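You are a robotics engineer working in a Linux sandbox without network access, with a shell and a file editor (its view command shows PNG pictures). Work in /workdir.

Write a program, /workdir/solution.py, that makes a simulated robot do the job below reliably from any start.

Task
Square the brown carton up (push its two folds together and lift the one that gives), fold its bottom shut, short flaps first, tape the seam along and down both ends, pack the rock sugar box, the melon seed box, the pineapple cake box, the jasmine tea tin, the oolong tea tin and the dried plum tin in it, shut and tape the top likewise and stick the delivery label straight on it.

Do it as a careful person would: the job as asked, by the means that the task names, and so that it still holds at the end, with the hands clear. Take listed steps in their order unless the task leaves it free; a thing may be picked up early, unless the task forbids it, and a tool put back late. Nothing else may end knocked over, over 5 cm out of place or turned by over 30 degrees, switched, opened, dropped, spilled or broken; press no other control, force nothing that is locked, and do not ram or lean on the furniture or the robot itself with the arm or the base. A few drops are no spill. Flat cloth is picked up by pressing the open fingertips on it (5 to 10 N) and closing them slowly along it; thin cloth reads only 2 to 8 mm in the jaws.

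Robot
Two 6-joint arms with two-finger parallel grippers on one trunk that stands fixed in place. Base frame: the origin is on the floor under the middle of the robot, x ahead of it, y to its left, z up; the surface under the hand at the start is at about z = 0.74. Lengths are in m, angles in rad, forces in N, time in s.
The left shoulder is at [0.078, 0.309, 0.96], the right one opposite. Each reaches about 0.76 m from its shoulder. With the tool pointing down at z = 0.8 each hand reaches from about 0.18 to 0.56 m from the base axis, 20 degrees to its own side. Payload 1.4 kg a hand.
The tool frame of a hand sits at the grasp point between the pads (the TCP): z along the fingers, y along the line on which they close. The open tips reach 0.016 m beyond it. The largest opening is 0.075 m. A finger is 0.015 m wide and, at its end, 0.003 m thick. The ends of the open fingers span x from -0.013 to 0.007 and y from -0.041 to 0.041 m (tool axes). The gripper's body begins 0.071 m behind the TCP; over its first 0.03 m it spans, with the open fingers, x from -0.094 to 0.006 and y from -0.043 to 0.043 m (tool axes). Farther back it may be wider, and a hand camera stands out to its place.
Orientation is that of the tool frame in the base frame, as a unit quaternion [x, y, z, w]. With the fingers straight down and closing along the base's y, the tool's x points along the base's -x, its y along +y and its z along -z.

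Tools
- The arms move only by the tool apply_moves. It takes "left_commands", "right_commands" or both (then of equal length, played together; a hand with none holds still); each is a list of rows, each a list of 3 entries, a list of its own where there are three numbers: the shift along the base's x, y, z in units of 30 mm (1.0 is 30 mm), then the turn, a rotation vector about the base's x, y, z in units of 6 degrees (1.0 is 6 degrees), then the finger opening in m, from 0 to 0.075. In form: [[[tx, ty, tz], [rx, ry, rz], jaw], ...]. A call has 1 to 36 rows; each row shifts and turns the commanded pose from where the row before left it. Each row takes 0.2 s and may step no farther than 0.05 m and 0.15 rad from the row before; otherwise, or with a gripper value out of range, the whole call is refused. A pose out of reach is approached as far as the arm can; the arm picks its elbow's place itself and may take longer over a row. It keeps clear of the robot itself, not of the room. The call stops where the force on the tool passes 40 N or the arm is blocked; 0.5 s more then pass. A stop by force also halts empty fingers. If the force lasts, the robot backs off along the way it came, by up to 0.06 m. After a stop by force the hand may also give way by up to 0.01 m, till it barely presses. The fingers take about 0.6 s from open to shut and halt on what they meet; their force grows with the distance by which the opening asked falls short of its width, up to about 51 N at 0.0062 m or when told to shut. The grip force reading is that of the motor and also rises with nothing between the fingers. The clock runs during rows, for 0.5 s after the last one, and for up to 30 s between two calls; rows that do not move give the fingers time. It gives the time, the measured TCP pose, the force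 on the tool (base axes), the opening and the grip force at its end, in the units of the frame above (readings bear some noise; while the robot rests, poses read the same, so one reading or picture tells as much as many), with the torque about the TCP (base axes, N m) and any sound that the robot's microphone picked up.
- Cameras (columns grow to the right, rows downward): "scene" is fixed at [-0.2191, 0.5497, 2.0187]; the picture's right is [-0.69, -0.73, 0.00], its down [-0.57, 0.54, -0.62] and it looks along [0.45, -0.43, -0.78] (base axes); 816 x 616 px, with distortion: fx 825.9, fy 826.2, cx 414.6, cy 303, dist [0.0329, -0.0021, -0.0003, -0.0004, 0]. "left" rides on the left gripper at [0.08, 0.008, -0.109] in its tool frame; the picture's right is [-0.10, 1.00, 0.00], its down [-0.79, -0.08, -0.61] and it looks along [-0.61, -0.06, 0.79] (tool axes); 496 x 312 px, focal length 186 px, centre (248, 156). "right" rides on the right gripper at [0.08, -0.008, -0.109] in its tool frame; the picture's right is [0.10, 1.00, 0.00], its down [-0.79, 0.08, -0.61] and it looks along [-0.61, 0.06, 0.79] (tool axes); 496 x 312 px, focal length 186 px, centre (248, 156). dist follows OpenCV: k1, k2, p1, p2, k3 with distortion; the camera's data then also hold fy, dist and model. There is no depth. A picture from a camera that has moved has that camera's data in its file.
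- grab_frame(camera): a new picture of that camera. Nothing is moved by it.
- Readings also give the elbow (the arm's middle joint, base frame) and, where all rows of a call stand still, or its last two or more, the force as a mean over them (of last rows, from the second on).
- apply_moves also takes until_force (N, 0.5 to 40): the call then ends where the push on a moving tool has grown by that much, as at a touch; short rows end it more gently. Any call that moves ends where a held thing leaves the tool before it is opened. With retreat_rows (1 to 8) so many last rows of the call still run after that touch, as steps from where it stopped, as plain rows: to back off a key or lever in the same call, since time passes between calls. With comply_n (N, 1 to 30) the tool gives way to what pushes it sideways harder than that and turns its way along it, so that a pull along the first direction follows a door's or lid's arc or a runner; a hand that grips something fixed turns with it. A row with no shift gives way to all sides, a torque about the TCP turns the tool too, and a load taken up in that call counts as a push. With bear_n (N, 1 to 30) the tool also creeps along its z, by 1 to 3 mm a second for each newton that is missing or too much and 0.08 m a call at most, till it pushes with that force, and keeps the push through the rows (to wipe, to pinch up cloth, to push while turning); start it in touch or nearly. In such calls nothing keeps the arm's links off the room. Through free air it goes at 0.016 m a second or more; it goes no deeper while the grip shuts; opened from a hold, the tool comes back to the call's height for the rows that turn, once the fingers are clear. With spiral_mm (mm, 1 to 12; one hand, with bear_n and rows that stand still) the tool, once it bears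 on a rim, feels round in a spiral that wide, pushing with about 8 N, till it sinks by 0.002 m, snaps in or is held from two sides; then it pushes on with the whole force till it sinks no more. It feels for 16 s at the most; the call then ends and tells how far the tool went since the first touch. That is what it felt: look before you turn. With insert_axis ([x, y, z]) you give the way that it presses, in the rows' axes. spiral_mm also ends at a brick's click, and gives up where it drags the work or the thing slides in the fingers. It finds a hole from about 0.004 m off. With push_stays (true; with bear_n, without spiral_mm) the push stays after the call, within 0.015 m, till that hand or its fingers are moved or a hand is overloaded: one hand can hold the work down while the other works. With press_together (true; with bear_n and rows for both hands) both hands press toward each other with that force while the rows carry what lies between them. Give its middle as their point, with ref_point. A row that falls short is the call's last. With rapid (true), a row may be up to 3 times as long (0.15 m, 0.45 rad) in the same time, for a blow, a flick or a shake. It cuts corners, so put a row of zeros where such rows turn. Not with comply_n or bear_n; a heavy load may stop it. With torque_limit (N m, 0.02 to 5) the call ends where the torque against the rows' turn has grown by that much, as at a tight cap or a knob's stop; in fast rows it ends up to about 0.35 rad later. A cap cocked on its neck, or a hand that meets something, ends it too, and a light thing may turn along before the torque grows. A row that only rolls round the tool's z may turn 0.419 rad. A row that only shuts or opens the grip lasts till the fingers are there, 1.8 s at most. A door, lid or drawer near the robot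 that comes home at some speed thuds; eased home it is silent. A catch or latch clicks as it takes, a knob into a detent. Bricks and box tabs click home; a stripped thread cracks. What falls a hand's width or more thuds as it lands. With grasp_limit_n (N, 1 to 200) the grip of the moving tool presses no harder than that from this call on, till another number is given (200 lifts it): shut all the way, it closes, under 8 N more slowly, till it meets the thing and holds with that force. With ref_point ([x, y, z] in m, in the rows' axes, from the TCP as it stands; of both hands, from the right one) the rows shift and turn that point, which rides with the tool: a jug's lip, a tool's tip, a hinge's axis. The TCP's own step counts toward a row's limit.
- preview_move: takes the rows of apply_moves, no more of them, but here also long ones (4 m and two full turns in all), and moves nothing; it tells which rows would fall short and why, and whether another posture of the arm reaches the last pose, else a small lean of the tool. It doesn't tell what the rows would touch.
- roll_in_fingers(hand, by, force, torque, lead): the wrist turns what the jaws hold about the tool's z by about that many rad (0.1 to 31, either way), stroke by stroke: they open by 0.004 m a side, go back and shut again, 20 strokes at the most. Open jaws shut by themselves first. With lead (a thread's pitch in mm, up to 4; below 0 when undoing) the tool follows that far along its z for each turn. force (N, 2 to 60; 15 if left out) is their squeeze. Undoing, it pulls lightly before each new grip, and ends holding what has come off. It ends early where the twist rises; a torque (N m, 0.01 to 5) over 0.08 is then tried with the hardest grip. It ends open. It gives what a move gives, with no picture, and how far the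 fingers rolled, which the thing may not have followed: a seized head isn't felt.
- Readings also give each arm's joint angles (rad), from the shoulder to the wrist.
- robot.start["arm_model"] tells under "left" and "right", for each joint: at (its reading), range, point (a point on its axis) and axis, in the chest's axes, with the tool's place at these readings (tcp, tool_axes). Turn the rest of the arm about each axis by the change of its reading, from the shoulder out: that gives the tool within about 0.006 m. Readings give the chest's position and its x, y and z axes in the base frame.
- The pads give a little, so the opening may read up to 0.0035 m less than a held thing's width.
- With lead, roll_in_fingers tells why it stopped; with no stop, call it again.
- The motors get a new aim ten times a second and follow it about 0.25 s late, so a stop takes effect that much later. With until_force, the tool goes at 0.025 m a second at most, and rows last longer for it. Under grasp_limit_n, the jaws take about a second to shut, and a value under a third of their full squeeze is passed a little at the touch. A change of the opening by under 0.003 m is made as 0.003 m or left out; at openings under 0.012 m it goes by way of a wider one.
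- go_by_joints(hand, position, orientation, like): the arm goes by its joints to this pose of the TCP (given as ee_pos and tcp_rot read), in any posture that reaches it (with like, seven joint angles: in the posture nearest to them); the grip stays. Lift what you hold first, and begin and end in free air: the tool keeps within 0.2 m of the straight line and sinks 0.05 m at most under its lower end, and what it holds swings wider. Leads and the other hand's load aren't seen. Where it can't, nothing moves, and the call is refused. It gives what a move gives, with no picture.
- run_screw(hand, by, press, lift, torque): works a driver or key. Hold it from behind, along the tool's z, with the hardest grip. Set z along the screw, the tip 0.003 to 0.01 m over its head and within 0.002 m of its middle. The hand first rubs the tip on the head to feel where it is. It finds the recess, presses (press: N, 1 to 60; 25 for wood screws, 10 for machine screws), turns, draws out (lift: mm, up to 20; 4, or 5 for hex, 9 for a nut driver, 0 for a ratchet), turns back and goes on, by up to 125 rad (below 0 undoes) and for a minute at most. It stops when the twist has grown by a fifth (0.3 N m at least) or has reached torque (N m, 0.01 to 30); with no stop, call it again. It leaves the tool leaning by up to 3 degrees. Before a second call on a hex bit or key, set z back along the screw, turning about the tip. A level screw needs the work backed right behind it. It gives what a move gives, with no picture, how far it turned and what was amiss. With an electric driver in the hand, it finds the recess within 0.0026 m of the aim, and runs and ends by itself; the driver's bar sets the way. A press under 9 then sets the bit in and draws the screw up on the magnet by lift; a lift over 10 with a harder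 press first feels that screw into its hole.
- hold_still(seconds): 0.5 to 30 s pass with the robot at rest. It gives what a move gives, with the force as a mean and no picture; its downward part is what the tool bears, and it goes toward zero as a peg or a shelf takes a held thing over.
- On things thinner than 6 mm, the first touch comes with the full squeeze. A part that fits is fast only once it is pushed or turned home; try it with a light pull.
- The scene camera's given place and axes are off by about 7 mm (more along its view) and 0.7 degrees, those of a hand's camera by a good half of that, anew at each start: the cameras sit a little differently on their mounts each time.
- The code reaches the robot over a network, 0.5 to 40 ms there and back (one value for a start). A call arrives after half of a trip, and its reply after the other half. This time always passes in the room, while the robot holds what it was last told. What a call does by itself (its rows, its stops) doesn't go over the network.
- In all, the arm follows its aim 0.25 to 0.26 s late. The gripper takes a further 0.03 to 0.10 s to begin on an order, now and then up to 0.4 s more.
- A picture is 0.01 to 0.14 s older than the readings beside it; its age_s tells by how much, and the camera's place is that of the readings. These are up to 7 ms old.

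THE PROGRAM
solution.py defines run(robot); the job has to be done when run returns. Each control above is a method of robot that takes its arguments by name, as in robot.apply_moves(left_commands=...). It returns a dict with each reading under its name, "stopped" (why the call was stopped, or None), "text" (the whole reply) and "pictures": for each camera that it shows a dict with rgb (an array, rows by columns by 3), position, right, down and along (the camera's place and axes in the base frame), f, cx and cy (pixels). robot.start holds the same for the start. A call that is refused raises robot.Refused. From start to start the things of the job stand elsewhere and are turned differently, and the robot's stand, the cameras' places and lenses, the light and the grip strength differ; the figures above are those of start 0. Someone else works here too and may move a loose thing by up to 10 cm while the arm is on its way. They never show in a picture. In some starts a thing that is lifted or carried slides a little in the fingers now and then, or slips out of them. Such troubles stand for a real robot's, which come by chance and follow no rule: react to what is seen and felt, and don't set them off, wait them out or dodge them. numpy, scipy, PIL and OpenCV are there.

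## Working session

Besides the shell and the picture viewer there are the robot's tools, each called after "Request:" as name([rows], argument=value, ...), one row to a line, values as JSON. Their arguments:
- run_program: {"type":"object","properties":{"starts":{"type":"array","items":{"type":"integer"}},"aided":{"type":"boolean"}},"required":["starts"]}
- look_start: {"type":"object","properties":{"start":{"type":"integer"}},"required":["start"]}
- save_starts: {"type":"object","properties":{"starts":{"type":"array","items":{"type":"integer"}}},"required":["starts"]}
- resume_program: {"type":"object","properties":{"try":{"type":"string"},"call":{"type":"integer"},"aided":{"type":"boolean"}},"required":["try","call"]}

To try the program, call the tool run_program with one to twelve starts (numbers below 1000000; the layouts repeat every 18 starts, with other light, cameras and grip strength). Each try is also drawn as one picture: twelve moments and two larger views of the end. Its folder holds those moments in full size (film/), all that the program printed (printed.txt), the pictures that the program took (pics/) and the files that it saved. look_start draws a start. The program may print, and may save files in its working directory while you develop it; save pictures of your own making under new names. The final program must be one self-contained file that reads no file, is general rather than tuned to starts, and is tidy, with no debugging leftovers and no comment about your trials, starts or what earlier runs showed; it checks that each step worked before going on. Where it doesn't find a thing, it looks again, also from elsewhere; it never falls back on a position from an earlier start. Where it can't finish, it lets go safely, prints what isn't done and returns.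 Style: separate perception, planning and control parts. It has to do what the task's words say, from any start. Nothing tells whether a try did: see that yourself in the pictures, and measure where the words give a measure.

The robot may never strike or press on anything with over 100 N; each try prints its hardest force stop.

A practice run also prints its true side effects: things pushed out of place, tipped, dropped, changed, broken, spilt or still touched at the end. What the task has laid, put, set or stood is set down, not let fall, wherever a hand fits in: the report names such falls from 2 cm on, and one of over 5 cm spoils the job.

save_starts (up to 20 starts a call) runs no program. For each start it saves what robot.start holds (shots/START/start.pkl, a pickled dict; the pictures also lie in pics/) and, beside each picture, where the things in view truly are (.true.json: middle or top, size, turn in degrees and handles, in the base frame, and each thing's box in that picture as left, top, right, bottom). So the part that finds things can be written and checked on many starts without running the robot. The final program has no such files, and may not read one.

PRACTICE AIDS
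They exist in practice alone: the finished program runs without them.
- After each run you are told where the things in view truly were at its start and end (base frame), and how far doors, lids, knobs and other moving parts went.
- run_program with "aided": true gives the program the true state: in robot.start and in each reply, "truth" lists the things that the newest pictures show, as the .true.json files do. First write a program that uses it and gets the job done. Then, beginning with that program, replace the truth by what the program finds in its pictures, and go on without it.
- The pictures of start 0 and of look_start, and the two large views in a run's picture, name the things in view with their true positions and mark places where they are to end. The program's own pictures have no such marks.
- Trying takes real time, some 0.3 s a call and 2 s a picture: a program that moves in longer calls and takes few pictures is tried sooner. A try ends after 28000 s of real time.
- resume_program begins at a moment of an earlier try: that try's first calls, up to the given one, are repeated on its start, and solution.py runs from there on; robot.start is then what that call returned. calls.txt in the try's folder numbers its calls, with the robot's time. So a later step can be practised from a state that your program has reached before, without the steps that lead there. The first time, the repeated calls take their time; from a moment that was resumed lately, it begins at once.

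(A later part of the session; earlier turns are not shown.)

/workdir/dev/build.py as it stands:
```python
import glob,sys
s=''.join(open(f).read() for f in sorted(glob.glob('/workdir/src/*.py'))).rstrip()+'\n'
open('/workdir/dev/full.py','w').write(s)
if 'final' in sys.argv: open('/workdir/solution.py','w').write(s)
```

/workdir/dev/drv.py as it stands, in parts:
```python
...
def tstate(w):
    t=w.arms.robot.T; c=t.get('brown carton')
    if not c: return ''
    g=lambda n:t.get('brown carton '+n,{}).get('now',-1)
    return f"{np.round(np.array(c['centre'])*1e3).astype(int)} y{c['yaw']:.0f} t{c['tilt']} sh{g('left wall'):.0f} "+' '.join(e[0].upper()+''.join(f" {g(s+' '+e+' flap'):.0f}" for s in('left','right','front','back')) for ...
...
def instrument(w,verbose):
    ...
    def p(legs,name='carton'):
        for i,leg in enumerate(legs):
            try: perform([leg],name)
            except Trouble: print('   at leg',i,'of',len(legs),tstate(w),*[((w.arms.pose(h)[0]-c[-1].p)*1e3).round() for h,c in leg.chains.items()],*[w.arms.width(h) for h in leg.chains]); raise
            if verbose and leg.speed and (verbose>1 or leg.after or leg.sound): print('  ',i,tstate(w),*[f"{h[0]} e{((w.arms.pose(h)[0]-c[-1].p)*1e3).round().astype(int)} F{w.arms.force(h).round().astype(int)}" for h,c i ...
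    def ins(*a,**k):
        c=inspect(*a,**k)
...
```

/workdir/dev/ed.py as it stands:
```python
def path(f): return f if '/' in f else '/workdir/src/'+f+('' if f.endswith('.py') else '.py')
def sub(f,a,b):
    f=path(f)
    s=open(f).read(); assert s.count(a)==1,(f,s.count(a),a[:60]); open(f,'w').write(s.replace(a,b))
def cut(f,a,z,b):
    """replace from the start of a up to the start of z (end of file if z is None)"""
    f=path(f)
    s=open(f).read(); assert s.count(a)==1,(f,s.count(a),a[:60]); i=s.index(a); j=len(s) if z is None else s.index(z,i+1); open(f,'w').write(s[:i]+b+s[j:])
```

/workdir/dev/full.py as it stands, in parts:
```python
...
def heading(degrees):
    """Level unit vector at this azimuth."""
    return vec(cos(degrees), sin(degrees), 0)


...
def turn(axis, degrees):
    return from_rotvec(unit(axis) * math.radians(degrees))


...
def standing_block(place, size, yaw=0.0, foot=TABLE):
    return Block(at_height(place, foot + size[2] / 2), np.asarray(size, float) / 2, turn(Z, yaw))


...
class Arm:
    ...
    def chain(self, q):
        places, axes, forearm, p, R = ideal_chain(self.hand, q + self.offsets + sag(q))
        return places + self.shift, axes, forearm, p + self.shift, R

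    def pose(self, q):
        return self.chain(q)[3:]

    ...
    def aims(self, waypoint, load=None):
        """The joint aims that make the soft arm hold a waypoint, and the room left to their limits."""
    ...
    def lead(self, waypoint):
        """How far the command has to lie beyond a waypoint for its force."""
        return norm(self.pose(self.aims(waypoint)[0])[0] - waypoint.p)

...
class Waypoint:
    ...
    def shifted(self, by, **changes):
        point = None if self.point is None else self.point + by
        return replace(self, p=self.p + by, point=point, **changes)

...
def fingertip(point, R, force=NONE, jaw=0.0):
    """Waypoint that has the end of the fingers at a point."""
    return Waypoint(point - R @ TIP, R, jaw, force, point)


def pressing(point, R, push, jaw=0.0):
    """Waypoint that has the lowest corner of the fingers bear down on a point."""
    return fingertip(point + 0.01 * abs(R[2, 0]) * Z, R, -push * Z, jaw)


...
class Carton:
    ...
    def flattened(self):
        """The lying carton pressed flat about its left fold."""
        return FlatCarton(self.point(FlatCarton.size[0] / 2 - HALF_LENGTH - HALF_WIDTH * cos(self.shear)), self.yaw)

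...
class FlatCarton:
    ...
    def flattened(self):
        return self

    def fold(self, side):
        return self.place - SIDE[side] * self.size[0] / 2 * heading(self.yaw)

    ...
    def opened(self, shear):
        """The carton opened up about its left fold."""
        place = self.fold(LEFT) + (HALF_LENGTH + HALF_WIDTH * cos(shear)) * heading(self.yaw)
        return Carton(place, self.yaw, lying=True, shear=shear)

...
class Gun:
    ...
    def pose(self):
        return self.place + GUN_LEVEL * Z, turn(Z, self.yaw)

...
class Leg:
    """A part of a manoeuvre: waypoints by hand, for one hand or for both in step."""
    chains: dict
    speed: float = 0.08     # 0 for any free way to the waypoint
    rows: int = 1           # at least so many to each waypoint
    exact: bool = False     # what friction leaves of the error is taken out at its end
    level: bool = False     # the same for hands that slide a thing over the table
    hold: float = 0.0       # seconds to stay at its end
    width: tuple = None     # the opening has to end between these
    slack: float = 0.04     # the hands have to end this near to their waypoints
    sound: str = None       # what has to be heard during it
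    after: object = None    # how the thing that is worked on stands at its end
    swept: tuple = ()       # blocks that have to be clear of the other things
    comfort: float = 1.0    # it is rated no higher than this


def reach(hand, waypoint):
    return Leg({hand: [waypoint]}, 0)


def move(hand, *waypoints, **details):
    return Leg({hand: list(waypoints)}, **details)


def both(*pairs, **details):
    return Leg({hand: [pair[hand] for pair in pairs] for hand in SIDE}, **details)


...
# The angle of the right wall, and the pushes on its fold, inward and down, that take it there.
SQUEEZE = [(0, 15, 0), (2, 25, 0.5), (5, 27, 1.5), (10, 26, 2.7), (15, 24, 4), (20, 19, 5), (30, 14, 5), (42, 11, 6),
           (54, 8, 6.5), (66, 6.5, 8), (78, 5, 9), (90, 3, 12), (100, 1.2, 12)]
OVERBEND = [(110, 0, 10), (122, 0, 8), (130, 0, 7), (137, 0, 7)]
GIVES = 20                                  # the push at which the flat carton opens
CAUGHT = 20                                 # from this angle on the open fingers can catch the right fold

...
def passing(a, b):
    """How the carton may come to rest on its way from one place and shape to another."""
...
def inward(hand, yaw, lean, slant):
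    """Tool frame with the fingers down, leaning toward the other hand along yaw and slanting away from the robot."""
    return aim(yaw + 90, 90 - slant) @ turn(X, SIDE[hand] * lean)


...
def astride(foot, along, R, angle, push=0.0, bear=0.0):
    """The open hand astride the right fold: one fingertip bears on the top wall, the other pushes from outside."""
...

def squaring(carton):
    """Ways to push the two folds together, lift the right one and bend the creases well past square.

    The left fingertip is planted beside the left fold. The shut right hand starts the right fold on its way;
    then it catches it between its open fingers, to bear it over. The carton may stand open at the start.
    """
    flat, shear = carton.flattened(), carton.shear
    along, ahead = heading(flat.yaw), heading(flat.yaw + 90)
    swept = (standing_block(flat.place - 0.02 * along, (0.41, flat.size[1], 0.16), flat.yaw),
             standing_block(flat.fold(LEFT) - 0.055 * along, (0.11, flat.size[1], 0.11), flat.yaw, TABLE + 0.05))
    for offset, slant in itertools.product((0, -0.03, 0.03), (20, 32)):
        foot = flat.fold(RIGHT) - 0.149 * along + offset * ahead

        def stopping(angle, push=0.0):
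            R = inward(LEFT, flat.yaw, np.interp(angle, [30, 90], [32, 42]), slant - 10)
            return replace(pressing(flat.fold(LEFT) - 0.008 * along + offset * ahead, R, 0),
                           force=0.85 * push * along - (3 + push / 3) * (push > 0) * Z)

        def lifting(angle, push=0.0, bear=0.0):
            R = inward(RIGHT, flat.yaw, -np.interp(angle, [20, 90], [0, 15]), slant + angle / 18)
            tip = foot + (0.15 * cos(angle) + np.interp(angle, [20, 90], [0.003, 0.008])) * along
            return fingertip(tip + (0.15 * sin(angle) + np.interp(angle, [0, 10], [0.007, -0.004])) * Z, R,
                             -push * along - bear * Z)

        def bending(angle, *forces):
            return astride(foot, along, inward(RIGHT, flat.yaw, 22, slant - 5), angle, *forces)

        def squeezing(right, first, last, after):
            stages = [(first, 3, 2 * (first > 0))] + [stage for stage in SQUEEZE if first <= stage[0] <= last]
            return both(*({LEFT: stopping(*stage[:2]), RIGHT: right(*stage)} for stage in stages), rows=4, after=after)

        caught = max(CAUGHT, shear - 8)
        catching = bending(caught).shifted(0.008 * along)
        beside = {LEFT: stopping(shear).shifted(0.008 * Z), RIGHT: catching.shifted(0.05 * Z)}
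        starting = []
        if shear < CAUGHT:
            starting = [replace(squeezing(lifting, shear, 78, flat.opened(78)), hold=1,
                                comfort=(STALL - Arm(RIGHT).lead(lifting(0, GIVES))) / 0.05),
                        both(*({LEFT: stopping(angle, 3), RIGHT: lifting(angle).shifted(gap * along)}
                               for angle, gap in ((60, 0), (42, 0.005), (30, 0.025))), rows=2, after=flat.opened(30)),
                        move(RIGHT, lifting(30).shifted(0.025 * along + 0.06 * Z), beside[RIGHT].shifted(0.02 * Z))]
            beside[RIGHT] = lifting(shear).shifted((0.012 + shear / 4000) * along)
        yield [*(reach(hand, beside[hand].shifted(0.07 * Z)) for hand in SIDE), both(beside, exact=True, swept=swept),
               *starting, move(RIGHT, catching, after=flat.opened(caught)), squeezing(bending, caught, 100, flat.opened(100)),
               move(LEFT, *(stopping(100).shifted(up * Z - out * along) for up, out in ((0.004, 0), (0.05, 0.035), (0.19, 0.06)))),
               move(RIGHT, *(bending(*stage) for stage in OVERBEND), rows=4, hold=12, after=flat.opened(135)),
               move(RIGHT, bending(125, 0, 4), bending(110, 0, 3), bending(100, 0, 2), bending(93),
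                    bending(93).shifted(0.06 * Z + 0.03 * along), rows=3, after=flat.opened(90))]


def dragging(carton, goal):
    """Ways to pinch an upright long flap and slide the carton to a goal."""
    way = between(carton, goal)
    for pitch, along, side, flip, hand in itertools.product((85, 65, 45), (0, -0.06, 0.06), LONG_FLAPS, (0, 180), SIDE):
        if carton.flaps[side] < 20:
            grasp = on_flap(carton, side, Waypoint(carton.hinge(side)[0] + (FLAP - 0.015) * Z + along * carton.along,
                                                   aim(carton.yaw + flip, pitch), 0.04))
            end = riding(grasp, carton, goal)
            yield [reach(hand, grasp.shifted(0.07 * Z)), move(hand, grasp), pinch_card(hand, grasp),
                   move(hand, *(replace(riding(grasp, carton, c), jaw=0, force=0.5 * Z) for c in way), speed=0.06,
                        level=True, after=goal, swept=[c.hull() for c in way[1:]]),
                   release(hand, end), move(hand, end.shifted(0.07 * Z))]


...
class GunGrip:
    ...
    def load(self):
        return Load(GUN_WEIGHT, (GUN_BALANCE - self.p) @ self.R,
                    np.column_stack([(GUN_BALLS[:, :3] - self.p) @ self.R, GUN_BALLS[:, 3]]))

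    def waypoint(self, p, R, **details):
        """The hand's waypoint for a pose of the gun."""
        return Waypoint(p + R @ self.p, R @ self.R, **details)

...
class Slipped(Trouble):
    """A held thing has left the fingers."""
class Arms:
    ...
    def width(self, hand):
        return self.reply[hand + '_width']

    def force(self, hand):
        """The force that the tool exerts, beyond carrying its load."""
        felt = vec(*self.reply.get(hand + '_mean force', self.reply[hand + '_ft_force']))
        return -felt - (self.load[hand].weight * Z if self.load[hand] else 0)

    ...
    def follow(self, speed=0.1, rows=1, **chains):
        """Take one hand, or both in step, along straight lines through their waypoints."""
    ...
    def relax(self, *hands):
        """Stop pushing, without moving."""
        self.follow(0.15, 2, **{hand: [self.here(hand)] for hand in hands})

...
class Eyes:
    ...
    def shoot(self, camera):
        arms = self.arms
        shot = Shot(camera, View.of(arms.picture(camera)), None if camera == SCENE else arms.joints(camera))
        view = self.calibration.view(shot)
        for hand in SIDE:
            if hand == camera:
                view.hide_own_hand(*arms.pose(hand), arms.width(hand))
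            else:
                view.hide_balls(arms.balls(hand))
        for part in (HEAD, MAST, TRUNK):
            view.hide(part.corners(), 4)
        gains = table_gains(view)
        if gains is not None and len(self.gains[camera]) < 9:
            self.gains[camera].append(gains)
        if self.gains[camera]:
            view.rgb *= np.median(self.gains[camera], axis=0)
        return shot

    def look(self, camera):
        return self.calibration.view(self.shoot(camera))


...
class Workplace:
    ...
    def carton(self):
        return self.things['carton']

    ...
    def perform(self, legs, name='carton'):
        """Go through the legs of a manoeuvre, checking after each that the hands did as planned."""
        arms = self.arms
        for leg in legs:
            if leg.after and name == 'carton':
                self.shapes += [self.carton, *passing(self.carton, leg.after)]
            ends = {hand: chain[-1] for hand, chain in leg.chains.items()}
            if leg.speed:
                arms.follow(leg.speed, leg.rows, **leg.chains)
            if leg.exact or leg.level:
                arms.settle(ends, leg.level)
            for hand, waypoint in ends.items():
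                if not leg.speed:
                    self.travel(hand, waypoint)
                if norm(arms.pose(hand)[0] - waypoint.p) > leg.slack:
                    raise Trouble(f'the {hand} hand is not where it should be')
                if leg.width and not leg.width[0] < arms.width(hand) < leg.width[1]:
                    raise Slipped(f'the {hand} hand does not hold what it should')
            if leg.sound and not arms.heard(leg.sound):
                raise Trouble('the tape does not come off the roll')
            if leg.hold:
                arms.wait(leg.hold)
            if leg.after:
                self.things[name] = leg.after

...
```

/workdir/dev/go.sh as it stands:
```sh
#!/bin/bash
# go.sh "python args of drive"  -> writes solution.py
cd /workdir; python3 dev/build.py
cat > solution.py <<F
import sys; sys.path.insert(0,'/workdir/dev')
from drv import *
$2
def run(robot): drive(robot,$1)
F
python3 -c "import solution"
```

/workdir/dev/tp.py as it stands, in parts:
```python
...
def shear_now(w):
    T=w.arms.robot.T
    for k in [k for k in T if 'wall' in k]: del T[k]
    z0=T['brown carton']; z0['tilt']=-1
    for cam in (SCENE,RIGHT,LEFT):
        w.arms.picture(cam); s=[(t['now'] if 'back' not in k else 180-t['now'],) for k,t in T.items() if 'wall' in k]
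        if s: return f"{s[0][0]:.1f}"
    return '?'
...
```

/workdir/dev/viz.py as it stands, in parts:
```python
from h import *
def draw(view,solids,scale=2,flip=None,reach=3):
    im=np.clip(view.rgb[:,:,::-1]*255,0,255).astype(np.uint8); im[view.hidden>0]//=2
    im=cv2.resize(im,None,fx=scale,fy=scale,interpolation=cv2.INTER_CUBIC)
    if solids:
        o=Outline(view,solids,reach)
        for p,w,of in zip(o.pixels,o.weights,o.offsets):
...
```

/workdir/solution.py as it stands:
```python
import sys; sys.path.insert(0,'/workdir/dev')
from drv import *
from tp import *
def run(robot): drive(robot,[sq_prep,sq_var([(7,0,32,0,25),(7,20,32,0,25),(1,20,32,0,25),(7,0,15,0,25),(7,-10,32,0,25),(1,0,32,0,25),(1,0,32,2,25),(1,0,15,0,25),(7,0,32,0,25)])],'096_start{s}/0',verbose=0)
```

```bash
cd /workdir && ls shots | head -30 | tr '\n' ' '; python3 - <<'E'
import json,glob
f=glob.glob('shots/0/pics/*scene*.true.json') or glob.glob('shots/0/*scene*.true.json')
d=json.load(open(f[0]))
for t in (d if isinstance(d,list) else d.get('things',d)):
    if 'carton' in str(t.get('name')) and ('wall' in t['name'] or t['name']=='brown carton'): print(t)
E
cat runs/107_start42/printed.txt | tail -12; sed -n 88,175p src/c_things.py
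```

```text
0 1 10 11 12 13 14 15 16 17 2 3 4 5 6 7 8 9 {'name': 'brown carton', 'centre': [0.411, -0.158, 0.742], 'size': [0.22, 0.101, 0.004], 'yaw': -86.0, 'tilt': 0, 'foot_top_z': [0.74, 0.743], 'box': [401, 332, 495, 384]}
{'name': 'brown carton left wall', 'centre': [0.408, -0.123, 0.748], 'moves': 'turns', 'axis': [-1.0, -0.07, 0.0], 'pivot': [0.414, -0.198, 0.749], 'now': 2.0, 'shut_open': [90.0, 0.0], 'box': [402, 305, 492, 381]}
{'name': 'brown carton back wall', 'centre': [0.422, -0.308, 0.751], 'moves': 'turns', 'axis': [-1.0, -0.07, 0.0], 'pivot': [0.43, -0.418, 0.749], 'now': 178.0, 'shut_open': [90.0, 0.0], 'box': [453, 246, 562, 333]}
(7, 0, 32, 0, 25): [2.0 z5 F22] [2.0 z10 F21] [2.0 z19 F21] rest 2.0
(7, 20, 32, 0, 25): [2.8 z8 F20] [5.1 z15 F20] [9.0 z25 F20] rest 2.0
(1, 20, 32, 0, 25): [2.0 z3 F22] [2.0 z9 F21] [2.0 z16 F21] rest 2.0
(7, 0, 15, 0, 25): [2.0 z11 F0] [2.0 z15 F0] [2.0 z23 F0] rest 2.0
(7, -10, 32, 0, 25): [2.0 z1 F-0] [2.0 z3 F1] [2.0 z9 F-0] rest 2.0
(1, 0, 32, 0, 25): [2.0 z5 F-0] [2.0 z9 F0] [2.0 z17 F0] rest 2.0
T stopped in row 4 (right hand): the force on the tool passed its limit at 40 N (the readings are from after the stop)
   at leg 0 of 1 [ 436 -174  743] y-97 t-1 sh2 B 0 0 0 0 T 0 -0 -0 0 [ 2. -0.  5.] [-20.  48.  -1.] 0.0 0.0
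T the right hand is not where it should be
(7, 0, 32, 0, 25): [2.0 z13 F-0] [2.0 z17 F-0] [2.0 z25 F-0] rest 2.0
exp  call 145 cpu 1 [ 436 -174  743] y-97 t-1 sh2 B 0 -0 0 0 T 0 -0 -0 0
DONE recovered at []
         Good('oolong tea tin', 'red', (0.052, 0.052, 0.04), True),
         Good('dried plum tin', 'purple', (0.05, 0.05, 0.034), True)]

HALF_LENGTH, HALF_WIDTH = 0.1115, 0.0763    # from the middle of the carton to the middles of its walls
BOARD, FLAP = 0.0035, 0.075
LONG_HINGE, SHORT_HINGE = 0.051, 0.047      # from the middle of the walls' height
NEAR, FAR = 'near', 'far'
SHORT_FLAPS, LONG_FLAPS = (LEFT, RIGHT), (NEAR, FAR)
UNFOLDED, SHUT = (dict.fromkeys(SHORT_FLAPS + LONG_FLAPS, angle) for angle in (0.0, 90.0))


@dataclass
class Carton:
    """The carton, with its length along yaw (to the robot's right) and place under its middle.

    The flaps are those of the end that is worked on: it is up, or toward the robot where the carton
    lies. The other end is taped shut or has its flaps straight. Shear is 90 where it is square.
    """
    place: np.ndarray
    yaw: float
    lying: bool = False
    taped: bool = False
    shear: float = 90.0
    flaps: dict = field(default_factory=UNFOLDED.copy)

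    @property
    def along(self):
        return heading(self.yaw)

    @property
    def across(self):
        return heading(self.yaw + 90)

    def point(self, along=0.0, across=0.0, up=0.0):
        return self.place + along * self.along + across * self.across + up * Z

    def axes(self):
        """Its length, its width and the way to the end that is worked on."""
        return np.column_stack([self.along, Z, -self.across] if self.lying else [self.along, self.across, Z])

    def middle(self):
        if self.lying:
            return self.point(up=HALF_WIDTH * sin(self.shear) + BOARD / 2)
        return self.point(up=LONG_HINGE + (BOARD / 2 if self.taped else FLAP))

    def is_shut(self):
        return bool(min(self.flaps.values()) > 72)

    def balance(self):
        """The centre of mass of the empty carton."""
        return self.middle() + 0.014 * (self.taped - self.is_shut()) * self.axes()[:, 2]

    def top(self):
        """The middle of the seam once the upper flaps are shut."""
        return self.middle() + (LONG_HINGE + BOARD / 2) * Z

    def tape_spots(self):
        """For the top and for each end: points that the tape has to cover, and the way that they face."""
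        parts = [(self.top() + np.linspace(-0.1, 0.1, 9)[:, None] * self.along, Z)]
        for out in (self.along, -self.along):
            parts.append((self.top() + (HALF_LENGTH + BOARD / 2) * out - np.linspace(0.012, 0.04, 5)[:, None] * Z, out))
        return parts

    def wall(self, side):
        """The middle of a wall, the way along it and the way inward."""
        length, width, end = self.axes().T
        slant = cos(self.shear) * length + sin(self.shear) * width
        offset, way = {NEAR: (-HALF_WIDTH * slant, length), FAR: (HALF_WIDTH * slant, -length),
                       LEFT: (-HALF_LENGTH * length, -slant), RIGHT: (HALF_LENGTH * length, slant)}[side]
        return self.middle() + offset, way, np.cross(end, way)

    def hinge(self, side):
        """The middle of a flap's crease, the way along it and the way inward."""
        middle, way, inward = self.wall(side)
        return middle + (LONG_HINGE if side in LONG_FLAPS else SHORT_HINGE) * self.axes()[:, 2], way, inward

    def hull(self):
        upper = FLAP * cos(min(90, *self.flaps.values()))
        lower = 0 if self.taped else FLAP
        half = vec(HALF_LENGTH + HALF_WIDTH * abs(cos(self.shear)), HALF_WIDTH, LONG_HINGE + (upper + lower) / 2)
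        return Block(self.middle() + (upper - lower) / 2 * self.axes()[:, 2], half + BOARD / 2, self.axes())

    def flattened(self):
        """The lying carton pressed flat about its left fold."""
        return FlatCarton(self.point(FlatCarton.size[0] / 2 - HALF_LENGTH - HALF_WIDTH * cos(self.shear)), self.yaw)

    def with_flaps(self, **angles):
        return replace(self, flaps={**self.flaps, **angles})
```

```bash
cd /workdir
cat >> dev/tp.py <<'E'
def sq_var2(variants):
  def exp(w,a):
    flat0=w.carton.flattened(); w.eyes.look(SCENE); t0=dict(a.robot.T['brown carton']); first=True; dz=None
    for rz,rlean,rslant,llean,lslant in variants:
        w.eyes.look(SCENE); t=a.robot.T['brown carton']
        spin=t['yaw']-t0['yaw']; c0=np.array(t0['centre'])*[1,1,0]; c1=np.array(t['centre'])*[1,1,0]
        flat=replace(flat0,place=c1+turn(Z,spin)@(flat0.place-c0),yaw=flat0.yaw+spin); along=heading(flat.yaw)
        RR=inward(RIGHT,flat.yaw,rlean,rslant)
        def L(push): return replace(pressing(flat.fold(LEFT)-0.008*along,inward(LEFT,flat.yaw,llean,lslant),0),force=0.9*push*along-(3+push/3)*(push>0)*Z)
        def Rr(up,push,b=0): return fingertip(flat.fold(RIGHT)+0.004*along+((rz+up)*1e-3-0.003*sin(rlean)+(dz or 0))*Z,RR,-push*along-b*Z)
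        try:
            if first:
                w.perform([reach(LEFT,L(0).shifted(0.07*Z)),reach(RIGHT,Rr(70,0).shifted(0.012*along))]); first=False
                p=pressing(flat.fold(RIGHT)+0.02*along,RR,0)
                w.perform([move(RIGHT,p.shifted(0.012*Z),exact=True),move(RIGHT,replace(p,force=-4*Z),rows=4)])
                pp,R=a.pose(RIGHT); dz=min((pp+R@vec(x,y,0.016))[2] for x in (-0.013,0.007) for y in (-0.003,0.003))-TABLE; print('dz',round(dz*1e3,1),a.force(RIGHT).round())
            w.perform([both({LEFT:L(0).shifted(0.008*Z-0.003*along),RIGHT:Rr(0,0).shifted(0.012*along)},exact=True)])
            s=f'{rz,rlean,rslant,llean,lslant} lead{a.arm[RIGHT].lead(Rr(0,30)):.2f}/{a.arm[LEFT].lead(L(30)):.2f} room{a.arm[RIGHT].aims(Rr(0,30))[1]:.1f}/{a.arm[LEFT].aims(L(30))[1]:.1f}:'
            for up,push,see in ((0,3,0),(0,8,2),(8,15,1),(8,20,1),(8,25,1),(8,30,1)):
                a.follow(0.08,4,left=[L(push)],right=[Rr(up,push)])
                if see: s+=f" [{shear_now(w) if see==1 else ''} z{(a.tip(RIGHT)[2]-TABLE-dz+0.003*sin(rlean))*1e3:.0f} F{-a.force(RIGHT)@along:.0f}]"
                if see==1 and push>15 and -a.force(RIGHT)@along<6: break
            a.follow(0.1,3,left=[L(15),L(3),L(0).shifted(0.01*Z-0.003*along)],right=[Rr(0,15),Rr(0,0),Rr(0,0).shifted(0.012*along)])
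            print(s,'rest',shear_now(w))
        except Trouble as e: print('T',e); a.relax(*SIDE)
  return exp
E
dev/go.sh "[sq_var2([(8.5,22,0,32,0),(8.5,22,0,32,10),(8.5,22,20,32,10),(6,22,0,32,0),(11,22,0,32,0),(8.5,32,0,32,0),(3,0,0,32,0),(3,10,0,32,0)])],'107_start42/sq_prep',verbose=0" "from tp import *"; ls runs | tail -3
```

```text
105_start43
106_start42
107_start42
```

Request:
resume_program(try="107_start42", call=48, aided=true)

```text
start 42: the program ran to its end; ended at 232 s after 133 calls; force stops 0; side effects: none; picture: runs/108_start42/film.png
truly, at the start (base frame, m): brown carton middle [0.45, -0.204, 0.742], turned -71.0 degrees; rock sugar box middle [0.365, 0.137, 0.758], turned -10.0 degrees; brown carton inside top [0.408, -0.219, 0.818], turned -71.0 degrees; melon seed box middle [0.485, 0.147, 0.759], turned 136.0 degrees; pineapple cake box middle [0.649, 0.107, 0.755], turned -103.0 degrees; jasmine tea tin middle [0.415, 0.01, 0.76], turned 158.0 degrees; oolong tea tin middle [0.76, 0.069, 0.76], turned -36.0 degrees; dried plum tin middle [0.538, -0.003, 0.757], turned 33.0 degrees; delivery label middle [0.656, -0.058, 0.815], turned -97.0 degrees; brown carton left bottom flap middle [0.358, -0.198, 0.748], turned to 0.0 degrees (shut 90.0, open 0.0); brown carton front bottom flap middle [0.366, -0.233, 0.742], turned to 0.0 degrees (shut 90.0, open 0.0); brown carton left wall middle [0.439, -0.171, 0.748], turned to 2.0 degrees (shut 90.0, open 0.0); brown carton back bottom flap middle [0.414, -0.375, 0.751], turned to 0.0 degrees (shut 90.0, open 0.0); brown carton back wall middle [0.498, -0.346, 0.751], turned to 178.0 degrees (shut 90.0, open 0.0); brown carton left top flap middle [0.519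, -0.144, 0.748], turned to 0.0 degrees (shut 90.0, open 0.0); brown carton front top flap middle [0.534, -0.176, 0.742], turned to 0.0 degrees (shut 90.0, open 0.0)
truly, at the end (base frame, m): rock sugar box middle [0.365, 0.137, 0.758], turned -10.0 degrees; brown carton inside top [0.39, -0.165, 0.818], turned -94.0 degrees; melon seed box middle [0.485, 0.147, 0.759], turned 136.0 degrees; pineapple cake box middle [0.649, 0.107, 0.755], turned -103.0 degrees; jasmine tea tin middle [0.413, 0.013, 0.76], turned 157.0 degrees; oolong tea tin middle [0.76, 0.069, 0.76], turned -36.0 degrees; delivery label middle [0.656, -0.058, 0.815], turned -97.0 degrees; brown carton left wall middle [0.437, -0.134, 0.748], turned to 2.0 degrees (shut 90.0, open 0.0); brown carton right wall middle [0.42, -0.353, 0.744], turned to 2.0 degrees (shut 90.0, open 0.0); brown carton left bottom flap middle [0.353, -0.127, 0.748], turned to 0.0 degrees (shut 90.0, open 0.0); brown carton left top flap middle [0.522, -0.14, 0.748], turned to 0.0 degrees (shut 90.0, open 0.0); brown carton right bottom flap middle [0.335, -0.346, 0.744], turned to -0.0 degrees (shut 90.0, open 0.0); brown carton back wall middle [0.423, -0.318, 0.751], turned to 178.0 degrees (shut 90.0, open 0.0); brown carton front bottom flap middle [0.346, -0.162, 0.742], turned to 0.1 degrees (shut 90.0, open 0.0); brown carton front top flap middle [0.523, -0.175, 0.742], turned to 0.0 degrees (shut 90.0, open 0.0); brown carton back bottom flap middle [0.334, -0.311, 0.751], turned to 0.0 degrees (shut 90.0, open 0.0)
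truly, parts that move: brown carton left bottom flap turns from 90 (shut) to 0 (open) degrees: 0 at the start, 0 to 0 on the way, 0 at the end; brown carton front bottom flap turns from 90 (shut) to 0 (open) degrees: 0 at the start, 0 to 0.1 on the way, 0.1 at the end; brown carton left wall turns from 90 (shut) to 0 (open) degrees: 2 at the start, 2 to 9 on the way, 2 at the end; brown carton back bottom flap turns from 90 (shut) to 0 (open) degrees: 0 at the start, 0 to 0 on the way, 0 at the end; brown carton back wall turns from 90 (shut) to 0 (open) degrees: 178 at the start, 171 to 178 on the way, 178 at the end; brown carton left top flap turns from 90 (shut) to 0 (open) degrees: 0 at the start, 0 to 0 on the way, 0 at the end; brown carton front top flap turns from 90 (shut) to 0 (open) degrees: 0 at the start, 0 to 0 on the way, 0 at the end; brown carton back top flap turns from 90 (shut) to 0 (open) degrees: 0 at the start, 0 to 0 on the way, 0 at the end
dz -4.6 [-0. -1. -3.]
(8.5, 22, 0, 32, 0) lead0.15/0.10 room0.3/0.5: [ z11 F5] [4.2 z17 F12] [5.8 z21 F18] [6.6 z23 F22] [7.2 z25 F25] rest 2.0
(8.5, 22, 0, 32, 10) lead0.15/0.10 room0.3/0.8: [ z11 F7] [4.3 z17 F11] [5.3 z20 F17] [6.3 z22 F21] [7.1 z25 F26] rest 2.0
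(8.5, 22, 20, 32, 10) lead0.16/0.10 room0.5/0.8: [ z9 F5] [2.0 z18 F12] [2.0 z18 F17] [2.0 z20 F21] [6.0 z20 F26] rest 2.0
(6, 22, 0, 32, 0) lead0.15/0.10 room0.3/0.5: [ z7 F6] [2.0 z14 F12] [2.0 z16 F16] [2.0 z18 F21] [7.2 z21 F27] rest 2.0
(11, 22, 0, 32, 0) lead0.15/0.10 room0.3/0.5: [ z14 F5] [5.2 z21 F14] [5.9 z22 F15] [6.2 z23 F21] [6.8 z25 F26] rest 2.0
(8.5, 32, 0, 32, 0) lead0.14/0.10 room0.1/0.5: [ z12 F5] [5.0 z19 F10] [6.9 z24 F15] [7.8 z27 F22] [9.0 z30 F25] rest 2.0
(3, 0, 0, 32, 0) lead0.15/0.10 room0.6/0.5: [ z2 F8] [2.0 z8 F12] [5.0 z9 F18] [5.7 z11 F23] [6.8 z14 F27] rest 2.0
(3, 10, 0, 32, 0) lead0.15/0.10 room0.5/0.5: [ z3 F8] [2.0 z10 F12] [2.0 z11 F18] [2.0 z12 F21] [6.1 z13 F26] rest 2.0
exp  call 181 cpu 2 [ 435 -175  742] y-96 t-1 sh2 B 0 0 0 0 T 0 -0 0 0
DONE recovered at []
```

```bash
cd /workdir && cat > /tmp/e.py <<'E'
import sys; sys.path.insert(0,'dev')
from ed import *
sub('f0_plan',"    hold: float = 0.0 ","    feels: bool = False     # it ends on the table; the error in height that this shows is allowed for in later legs\n    hold: float = 0.0 ")
sub('h_work',"""        arms = self.arms
        for leg in legs:
            if leg.after and name == 'carton':
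                self.shapes += [self.carton, *passing(self.carton, leg.after)]
            ends = {hand: chain[-1] for hand, chain in leg.chains.items()}
            if leg.speed:
                arms.follow(leg.speed, leg.rows, **leg.chains)
""","""        arms, felt = self.arms, dict.fromkeys(SIDE, 0.0)
        for leg in legs:
            if leg.after and name == 'carton':
                self.shapes += [self.carton, *passing(self.carton, leg.after)]
            chains = {hand: [w.shifted(felt[hand] * Z) for w in chain] for hand, chain in leg.chains.items()}
            ends = {hand: chain[-1] for hand, chain in chains.items()}
            if leg.speed:
                arms.follow(leg.speed, leg.rows, **chains)
""")
sub('h_work',"""                    raise Slipped(f'the {hand} hand does not hold what it should')
""","""                    raise Slipped(f'the {hand} hand does not hold what it should')
                if leg.feels:
                    felt[hand] += (arms.pose(hand)[0] - waypoint.p)[2]
""")
cut('f1_carton',"SQUEEZE = [","OVERBEND","""SQUEEZE = [(2, 15, 0), (4, 25, 0.5), (6, 29, 1.5), (10, 27, 2.7), (15, 24, 4), (20, 19, 5), (30, 14, 5), (42, 11, 6),
           (54, 8, 6.5), (66, 6.5, 8), (78, 5, 9), (90, 3, 12), (100, 1.2, 12)]
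""")
sub('f1_carton',"GIVES = 20                                  # the push at which the flat carton opens\n","FLAT = 2                                    # the angle at which the flat carton lies\n")
cut('f1_carton',"def squaring(carton):","def dragging","""def squaring(carton):
    \"\"\"Ways to push the two folds together, lift the right one and bend the creases well past square.

    The left fingertip is planted beside the left fold. The shut right hand starts the right fold on its way,
    with the edge of its tips right on the crease, where the flat carton gives best; then it catches the fold
    between its open fingers, to bear it over. The carton may stand open at the start.
    \"\"\"
    flat, shear = carton.flattened(), max(FLAT, carton.shear)
    along, ahead = heading(flat.yaw), heading(flat.yaw + 90)
    swept = (standing_block(flat.place - 0.02 * along, (0.41, flat.size[1], 0.16), flat.yaw),
             standing_block(flat.fold(LEFT) - 0.055 * along, (0.11, flat.size[1], 0.11), flat.yaw, TABLE + 0.05))
    for offset, slant in itertools.product((0, -0.03, 0.03), (0, 12)):
        foot = flat.fold(RIGHT) - 0.149 * along + offset * ahead

        def stopping(angle, push=0.0):
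            R = inward(LEFT, flat.yaw, np.interp(angle, [30, 90], [32, 42]), slant + 7)
            return replace(pressing(flat.fold(LEFT) - 0.008 * along + offset * ahead, R, 0),
                           force=0.9 * push * along - (3 + push / 3) * (push > 0) * Z)

        def lifting(angle, push=0.0, bear=0.0):
            R = inward(RIGHT, flat.yaw, 22 if shear < 5 else 10, slant + max(0, angle - 10) / 6)
            up = 0.15 * sin(angle) + (0.002 if shear < 5 else -0.005)
            return fingertip(foot + (0.15 * cos(angle) + 0.003) * along + up * Z, R, -push * along - bear * Z)

        def bending(angle, *forces):
            return astride(foot, along, inward(RIGHT, flat.yaw, 22, slant + 15), angle, *forces)

        def squeezing(right, first, last, after):
            stages = [(first, 3, 2 * (first > FLAT))] + [stage for stage in SQUEEZE if first <= stage[0] <= last]
            return both(*({LEFT: stopping(*stage[:2]), RIGHT: right(*stage)} for stage in stages), rows=4, after=after)

        caught = max(CAUGHT, shear - 8)
        catching = bending(caught).shifted(0.008 * along)
        beside = {LEFT: stopping(shear).shifted(0.008 * Z), RIGHT: catching.shifted(0.05 * Z)}
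        starting = []
        if shear < CAUGHT:
            touching = pressing(foot + 0.168 * along, lifting(shear).R, 4)
            starting = [move(RIGHT, touching, rows=4, feels=True),
                        move(RIGHT, lifting(shear).shifted((0.012 + shear / 4000) * along), rows=2, exact=True),
                        replace(squeezing(lifting, shear, 78, flat.opened(78)), hold=1),
                        both(*({LEFT: stopping(angle, 3), RIGHT: lifting(angle).shifted(gap * along)}
                               for angle, gap in ((60, 0), (42, 0.005), (30, 0.025))), rows=2, after=flat.opened(30)),
                        move(RIGHT, lifting(30).shifted(0.025 * along + 0.06 * Z), beside[RIGHT].shifted(0.02 * Z))]
            beside[RIGHT] = touching.shifted(0.012 * Z, force=NONE)
        yield [*(reach(hand, beside[hand].shifted(0.07 * Z)) for hand in SIDE), both(beside, exact=True, swept=swept),
               *starting, move(RIGHT, catching, after=flat.opened(caught)), squeezing(bending, caught, 100, flat.opened(100)),
               move(LEFT, *(stopping(100).shifted(up * Z - out * along) for up, out in ((0.004, 0), (0.05, 0.035), (0.19, 0.06)))),
               move(RIGHT, *(bending(*stage) for stage in OVERBEND), rows=4, hold=12, after=flat.opened(135)),
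               move(RIGHT, bending(125, 0, 4), bending(110, 0, 3), bending(100, 0, 2), bending(93),
                    bending(93).shifted(0.06 * Z + 0.03 * along), rows=3, after=flat.opened(90))]


""")
# the harness performs leg by leg: keep the whole list in one call instead
sub('dev/drv.py',"""        for i,leg in enumerate(legs):
            try: perform([leg],name)
            except Trouble: print('   at leg',i,'of',len(legs),tstate(w),*[((w.arms.pose(h)[0]-c[-1].p)*1e3).round() for h,c in leg.chains.items()],*[w.arms.width(h) for h in leg.chains]); raise
            if verbose and leg.speed and (verbose>1 or leg.after or leg.sound): print('  ',i,tstate(w),*[f"{h[0]} e{((w.arms.pose(h)[0]-c[-1].p)*1e3).round().astype(int)} F{w.arms.force(h).round().astype(int)}" for h,c in leg.chains.items()])
""","""        at=[0,legs[0]]
        def each():
            for i,leg in enumerate(legs):
                at[:]=i,leg; yield leg
                if verbose and leg.speed and (verbose>1 or leg.after or leg.sound or leg.feels): print('  ',i,tstate(w),*[f"{h[0]} e{((w.arms.pose(h)[0]-c[-1].p)*1e3).round().astype(int)} F{w.arms.force(h).round().astype(int)}" for h,c in leg.chains.items()])
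        try: perform(each(),name)
        except Trouble: i,leg=at; print('   at leg',i,'of',len(legs),tstate(w),*[((w.arms.pose(h)[0]-c[-1].p)*1e3).round() for h,c in leg.chains.items()],*[w.arms.width(h) for h in leg.chains]); raise
""")
E
python3 /tmp/e.py && grep -n "STALL\|\.lead(" src/*.py; dev/go.sh "['square_up'],'107_start42/sq_prep',verbose=2"
```

```text
src/b_arm.py:18:STALL = 0.15                                # an arm that trails its command this far is stopped as blocked
```

Request:
resume_program(try="107_start42", call=48, aided=true)

```text
start 42: the program ran to its end; ended at 190 s after 24 calls; force stops 0; side effects: none; picture: runs/109_start42/film.png
truly, at the start (base frame, m): brown carton middle [0.45, -0.204, 0.742], turned -71.0 degrees; rock sugar box middle [0.365, 0.137, 0.758], turned -10.0 degrees; brown carton inside top [0.408, -0.219, 0.818], turned -71.0 degrees; melon seed box middle [0.485, 0.147, 0.759], turned 136.0 degrees; pineapple cake box middle [0.649, 0.107, 0.755], turned -103.0 degrees; jasmine tea tin middle [0.415, 0.01, 0.76], turned 158.0 degrees; oolong tea tin middle [0.76, 0.069, 0.76], turned -36.0 degrees; dried plum tin middle [0.538, -0.003, 0.757], turned 33.0 degrees; delivery label middle [0.656, -0.058, 0.815], turned -97.0 degrees; brown carton left bottom flap middle [0.358, -0.198, 0.748], turned to 0.0 degrees (shut 90.0, open 0.0); brown carton front bottom flap middle [0.366, -0.233, 0.742], turned to 0.0 degrees (shut 90.0, open 0.0); brown carton left wall middle [0.439, -0.171, 0.748], turned to 2.0 degrees (shut 90.0, open 0.0); brown carton back bottom flap middle [0.414, -0.375, 0.751], turned to 0.0 degrees (shut 90.0, open 0.0); brown carton back wall middle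 [0.498, -0.346, 0.751], turned to 178.0 degrees (shut 90.0, open 0.0); brown carton left top flap middle [0.519, -0.144, 0.748], turned to 0.0 degrees (shut 90.0, open 0.0); brown carton front top flap middle [0.534, -0.176, 0.742], turned to 0.0 degrees (shut 90.0, open 0.0)
truly, at the end (base frame, m): brown carton middle [0.422, -0.199, 0.742], turned -94.0 degrees; rock sugar box middle [0.365, 0.137, 0.758], turned -10.0 degrees; melon seed box middle [0.485, 0.147, 0.759], turned 136.0 degrees; pineapple cake box middle [0.649, 0.107, 0.755], turned -103.0 degrees; jasmine tea tin middle [0.415, 0.01, 0.76], turned 158.0 degrees; oolong tea tin middle [0.76, 0.069, 0.76], turned -36.0 degrees; dried plum tin middle [0.538, -0.003, 0.757], turned 33.0 degrees; delivery label middle [0.656, -0.058, 0.815], turned -97.0 degrees; brown carton right bottom flap middle [0.33, -0.301, 0.819], turned to 0.0 degrees (shut 90.0, open 0.0); brown carton back bottom flap middle [0.334, -0.186, 0.895], turned to 0.0 degrees (shut 90.0, open 0.0); brown carton right wall middle [0.415, -0.307, 0.819], turned to 92.4 degrees (shut 90.0, open 0.0); brown carton back wall middle [0.423, -0.192, 0.895], turned to 87.6 degrees (shut 90.0, open 0.0); brown carton right top flap middle [0.499, -0.313, 0.819], turned to -0.0 degrees (shut 90.0, open 0.0); brown carton back top flap middle [0.511, -0.199, 0.895], turned to 0.0 degrees (shut 90.0, open 0.0)
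truly, parts that move: brown carton left bottom flap turns from 90 (shut) to 0 (open) degrees: 0 at the start, 0 to 0 on the way, 0 at the end; brown carton front bottom flap turns from 90 (shut) to 0 (open) degrees: 0 at the start, 0 to 0.1 on the way, 0.1 at the end; brown carton left wall turns from 90 (shut) to 0 (open) degrees: 2 at the start, 2 to 93.5 on the way, 92.5 at the end; brown carton back bottom flap turns from 90 (shut) to 0 (open) degrees: 0 at the start, 0 to 0 on the way, 0 at the end; brown carton back wall turns from 90 (shut) to 0 (open) degrees: 178 at the start, 45 to 178 on the way, 87.6 at the end; brown carton left top flap turns from 90 (shut) to 0 (open) degrees: 0 at the start, 0 to 0 on the way, 0 at the end; brown carton front top flap turns from 90 (shut) to 0 (open) degrees: 0 at the start, 0 to 0.1 on the way, 0.1 at the end; brown carton right bottom flap turns from 90 (shut) to 0 (open) degrees: 0 at the start, 0 to 0 on the way, 0 at the end
   2 [ 433 -183  742] y-96 t0 sh2 B 0 0 0 0 T 0 -0 0 0 l e[0 1 0] F[ 0 -1 -1] r e[ 0 -1  0] F[-1  0  0]
   3 [ 433 -183  742] y-96 t0 sh2 B 0 0 0 0 T 0 -0 0 0 r e[-2 -3 -4] F[ 2 -1 -4]
   4 [ 433 -183  742] y-96 t0 sh2 B 0 0 0 0 T 0 -0 0 0 r e[ 0  0 -5] F[-2  2  0]
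   5 [ 430 -174  743] y-97 t1 sh70 B 0 0 0 0 T 0 -0 0 0 l e[-7  1 -7] F[ 0 -3 -3] r e[-8 -7 -6] F[  2   7 -11]
   6 [ 432 -174  742] y-96 t0 sh24 B 0 0 0 0 T 0 -0 0 0 l e[-7  2 -8] F[ 1 -2 -1] r e[-1  2 -3] F[ 1 -1  0]
   7 [ 432 -174  742] y-96 t0 sh24 B 0 0 0 0 T 0 -0 0 0 r e[ 0 -2 -6] F[-2  2 -1]
   8 [ 432 -173  742] y-96 t0 sh20 B 0 0 0 0 T 0 -0 0 0 r e[ 0 -3 -1] F[-1  0 -1]
   9 [ 432 -174  743] y-96 t1 sh94 B 0 0 0 0 T 0 -0 0 0 l e[-6  4 -8] F[-1  0 -2] r e[-5 -6 -3] F[  1   3 -13]
   10 [ 432 -174  742] y-96 t0 sh93 B 0 0 0 0 T 0 -0 0 0 l e[-1  1 -8] F[ 2 -1  0]
   11 [ 428 -188  742] y-95 t0 sh93 B 0 0 0 0 T 0 -0 0 0 r e[-7 -8  1] F[  3   3 -12]
   12 [ 422 -199  742] y-94 t0 sh92 B 0 0 0 0 T 0 -0 0 0 r e[-1  0 -7] F[0 0 0]
   saw [ 419 -203  742] y-94 sh93 -1 2 -4 -1 | true [ 422 -199  742] y-94 t0 sh92 B 0 0 0 0 T 0 -0 0 0
square_up square_up call 72 cpu 10 [ 422 -199  742] y-94 t0 sh92 B 0 0 0 0 T 0 -0 0 0
DONE recovered at []
```

```bash
cd /workdir && for f in runs/096_start*/log.txt runs/087_start*/log.txt; do echo $f $(grep -m1 -E "^ +3 .* sh[0-9]+ B.* l e.* r e" $f | sed 's/.*T [-0-9 ]*//') '|' $(grep -m1 -E "^ +4 .* l e.* r e" $f | sed 's/.*T [-0-9 ]*//'); done; sed -n 1,200p src/d_wfind.py | grep -n "def \|class " 
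```

```text
runs/096_start37/log.txt | l e[-3 4 -6] F[ 3 -1 -8] r e[ 0 -2 -1] F[-1 0 0]
runs/096_start38/log.txt l e[-4 0 -1] F[-1 -3 -5] r e[-5 -2 -1] F[ 2 5 -10] | l e[ 1 5 -1] F[-1 -1 -2] r e[-3 -2 -2] F[-1 -1 -6]
runs/096_start39/log.txt l e[-3 3 -3] F[ 0 -5 -5] r e[-5 -7 -3] F[ 1 6 -9] | l e[0 3 1] F[-2 2 -3] r e[-4 -1 -3] F[-1 -1 -5]
runs/096_start41/log.txt l e[-3 0 0] F[ 0 -4 -6] r e[-4 -2 -1] F[ 1 6 -10] | l e[-1 3 -4] F[-2 -1 -4] r e[-2 -2 0] F[-3 -1 -5]
runs/096_start42/log.txt l e[-7 9 -7] F[ 0 -5 -4] r e[-27 -19 -14] F[ 2 8 -9] | l e[ 0 10 -11] F[ 0 -2 -4] r e[-7 -3 -2] F[ 0 -4 -8]
runs/096_start43/log.txt l e[ -2 -23 20] F[ 1 -1 0] r e[ 2 23 4] F[0 0 0] | l e[-1 6 -3] F[ 0 -1 -4] r e[-3 -1 -3] F[-2 -3 -8]
runs/096_start45/log.txt l e[-4 0 0] F[-1 -4 -5] r e[-15 -11 -4] F[ 2 6 -9] | l e[-4 2 -2] F[ 1 -3 -6] r e[-11 3 -5] F[ 3 0 -9]
runs/096_start47/log.txt l e[-4 0 -1] F[ 0 -3 -4] r e[-8 -3 -3] F[ 2 6 -9] | l e[-4 4 -4] F[ 0 -3 -5] r e[-2 0 -2] F[ 2 -3 -6]
runs/087_start28/log.txt |
runs/087_start29/log.txt l e[-3 0 2] F[ 0 -5 -6] r e[-8 -5 -2] F[ 1 6 -10] | l e[-1 2 -1] F[-2 1 -4] r e[0 0 1] F[-1 -1 -3]
runs/087_start30/log.txt l e[-2 0 4] F[ 0 -4 -6] r e[-17 -12 -5] F[ 2 7 -10] | l e[-3 0 1] F[-4 1 -5] r e[-4 -2 -1] F[-1 0 -6]
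runs/087_start31/log.txt l e[-8 1 -3] F[ 0 -3 -4] r e[-12 -11 -3] F[ 2 6 -10] | l e[13 7 -1] F[-1 2 -3] r e[-13 -1 -4] F[-2 1 -4]
runs/087_start32/log.txt l e[-2 4 -7] F[ 0 -3 -4] r e[-7 -4 -6] F[-1 5 -9] | l e[ 8 14 -12] F[ 1 0 -1] r e[9 4 0] F[ 2 0 -2]
runs/087_start33/log.txt l e[-6 1 -3] F[ 0 -3 -4] r e[-4 -7 -2] F[ 1 6 -9] | l e[8 1 1] F[-1 -2 -4] r e[ 4 -2 2] F[-3 -1 -7]
runs/087_start34/log.txt |
runs/087_start35/log.txt | l e[-3 4 0] F[-3 1 -5] r e[-7 -1 -3] F[-1 -2 -5]
runs/087_start36/log.txt l e[-2 1 1] F[ 0 -3 -4] r e[-7 -5 -2] F[ 2 6 -10] | l e[-5 5 -2] F[ 0 1 -5] r e[-6 2 -2] F[-4 2 -6]
9:def placed(thing, values):
13:def hiding(things):
17:def fit_thing(make, guess, spread, views, others):
24:    def scene(values):
36:def refine(thing, views, others=(), shift=0.012, spin=8.0):
41:def colour_spots(thing):
54:def likely_places(thing, views, low, high, yaws, step):
58:    def mean_at(view, shown, spots):
78:def search(thing, views, low, high, yaws, others=(), step=0.012):
90:def find_again(thing, views, others, shift=0.01, spin=5.0):
101:def refine_carton(carton, views, others):
106:    def make(values):
116:def find_carton(guesses, views, others):
118:    def worth(pair):
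132:def find_label(carton, views):
139:def in_sight(eye, spots, facing, things):
146:def colours_at(view, spots):
150:def colour_share(view, spots, colour, things):
156:def tape_shown(view, carton, spots, facing):
164:def confirmed(things, views):
166:    def is_seen(name):
174:def find_on_table(views, known):
188:class TableMap:
192:    def __init__(self, views, things):
```

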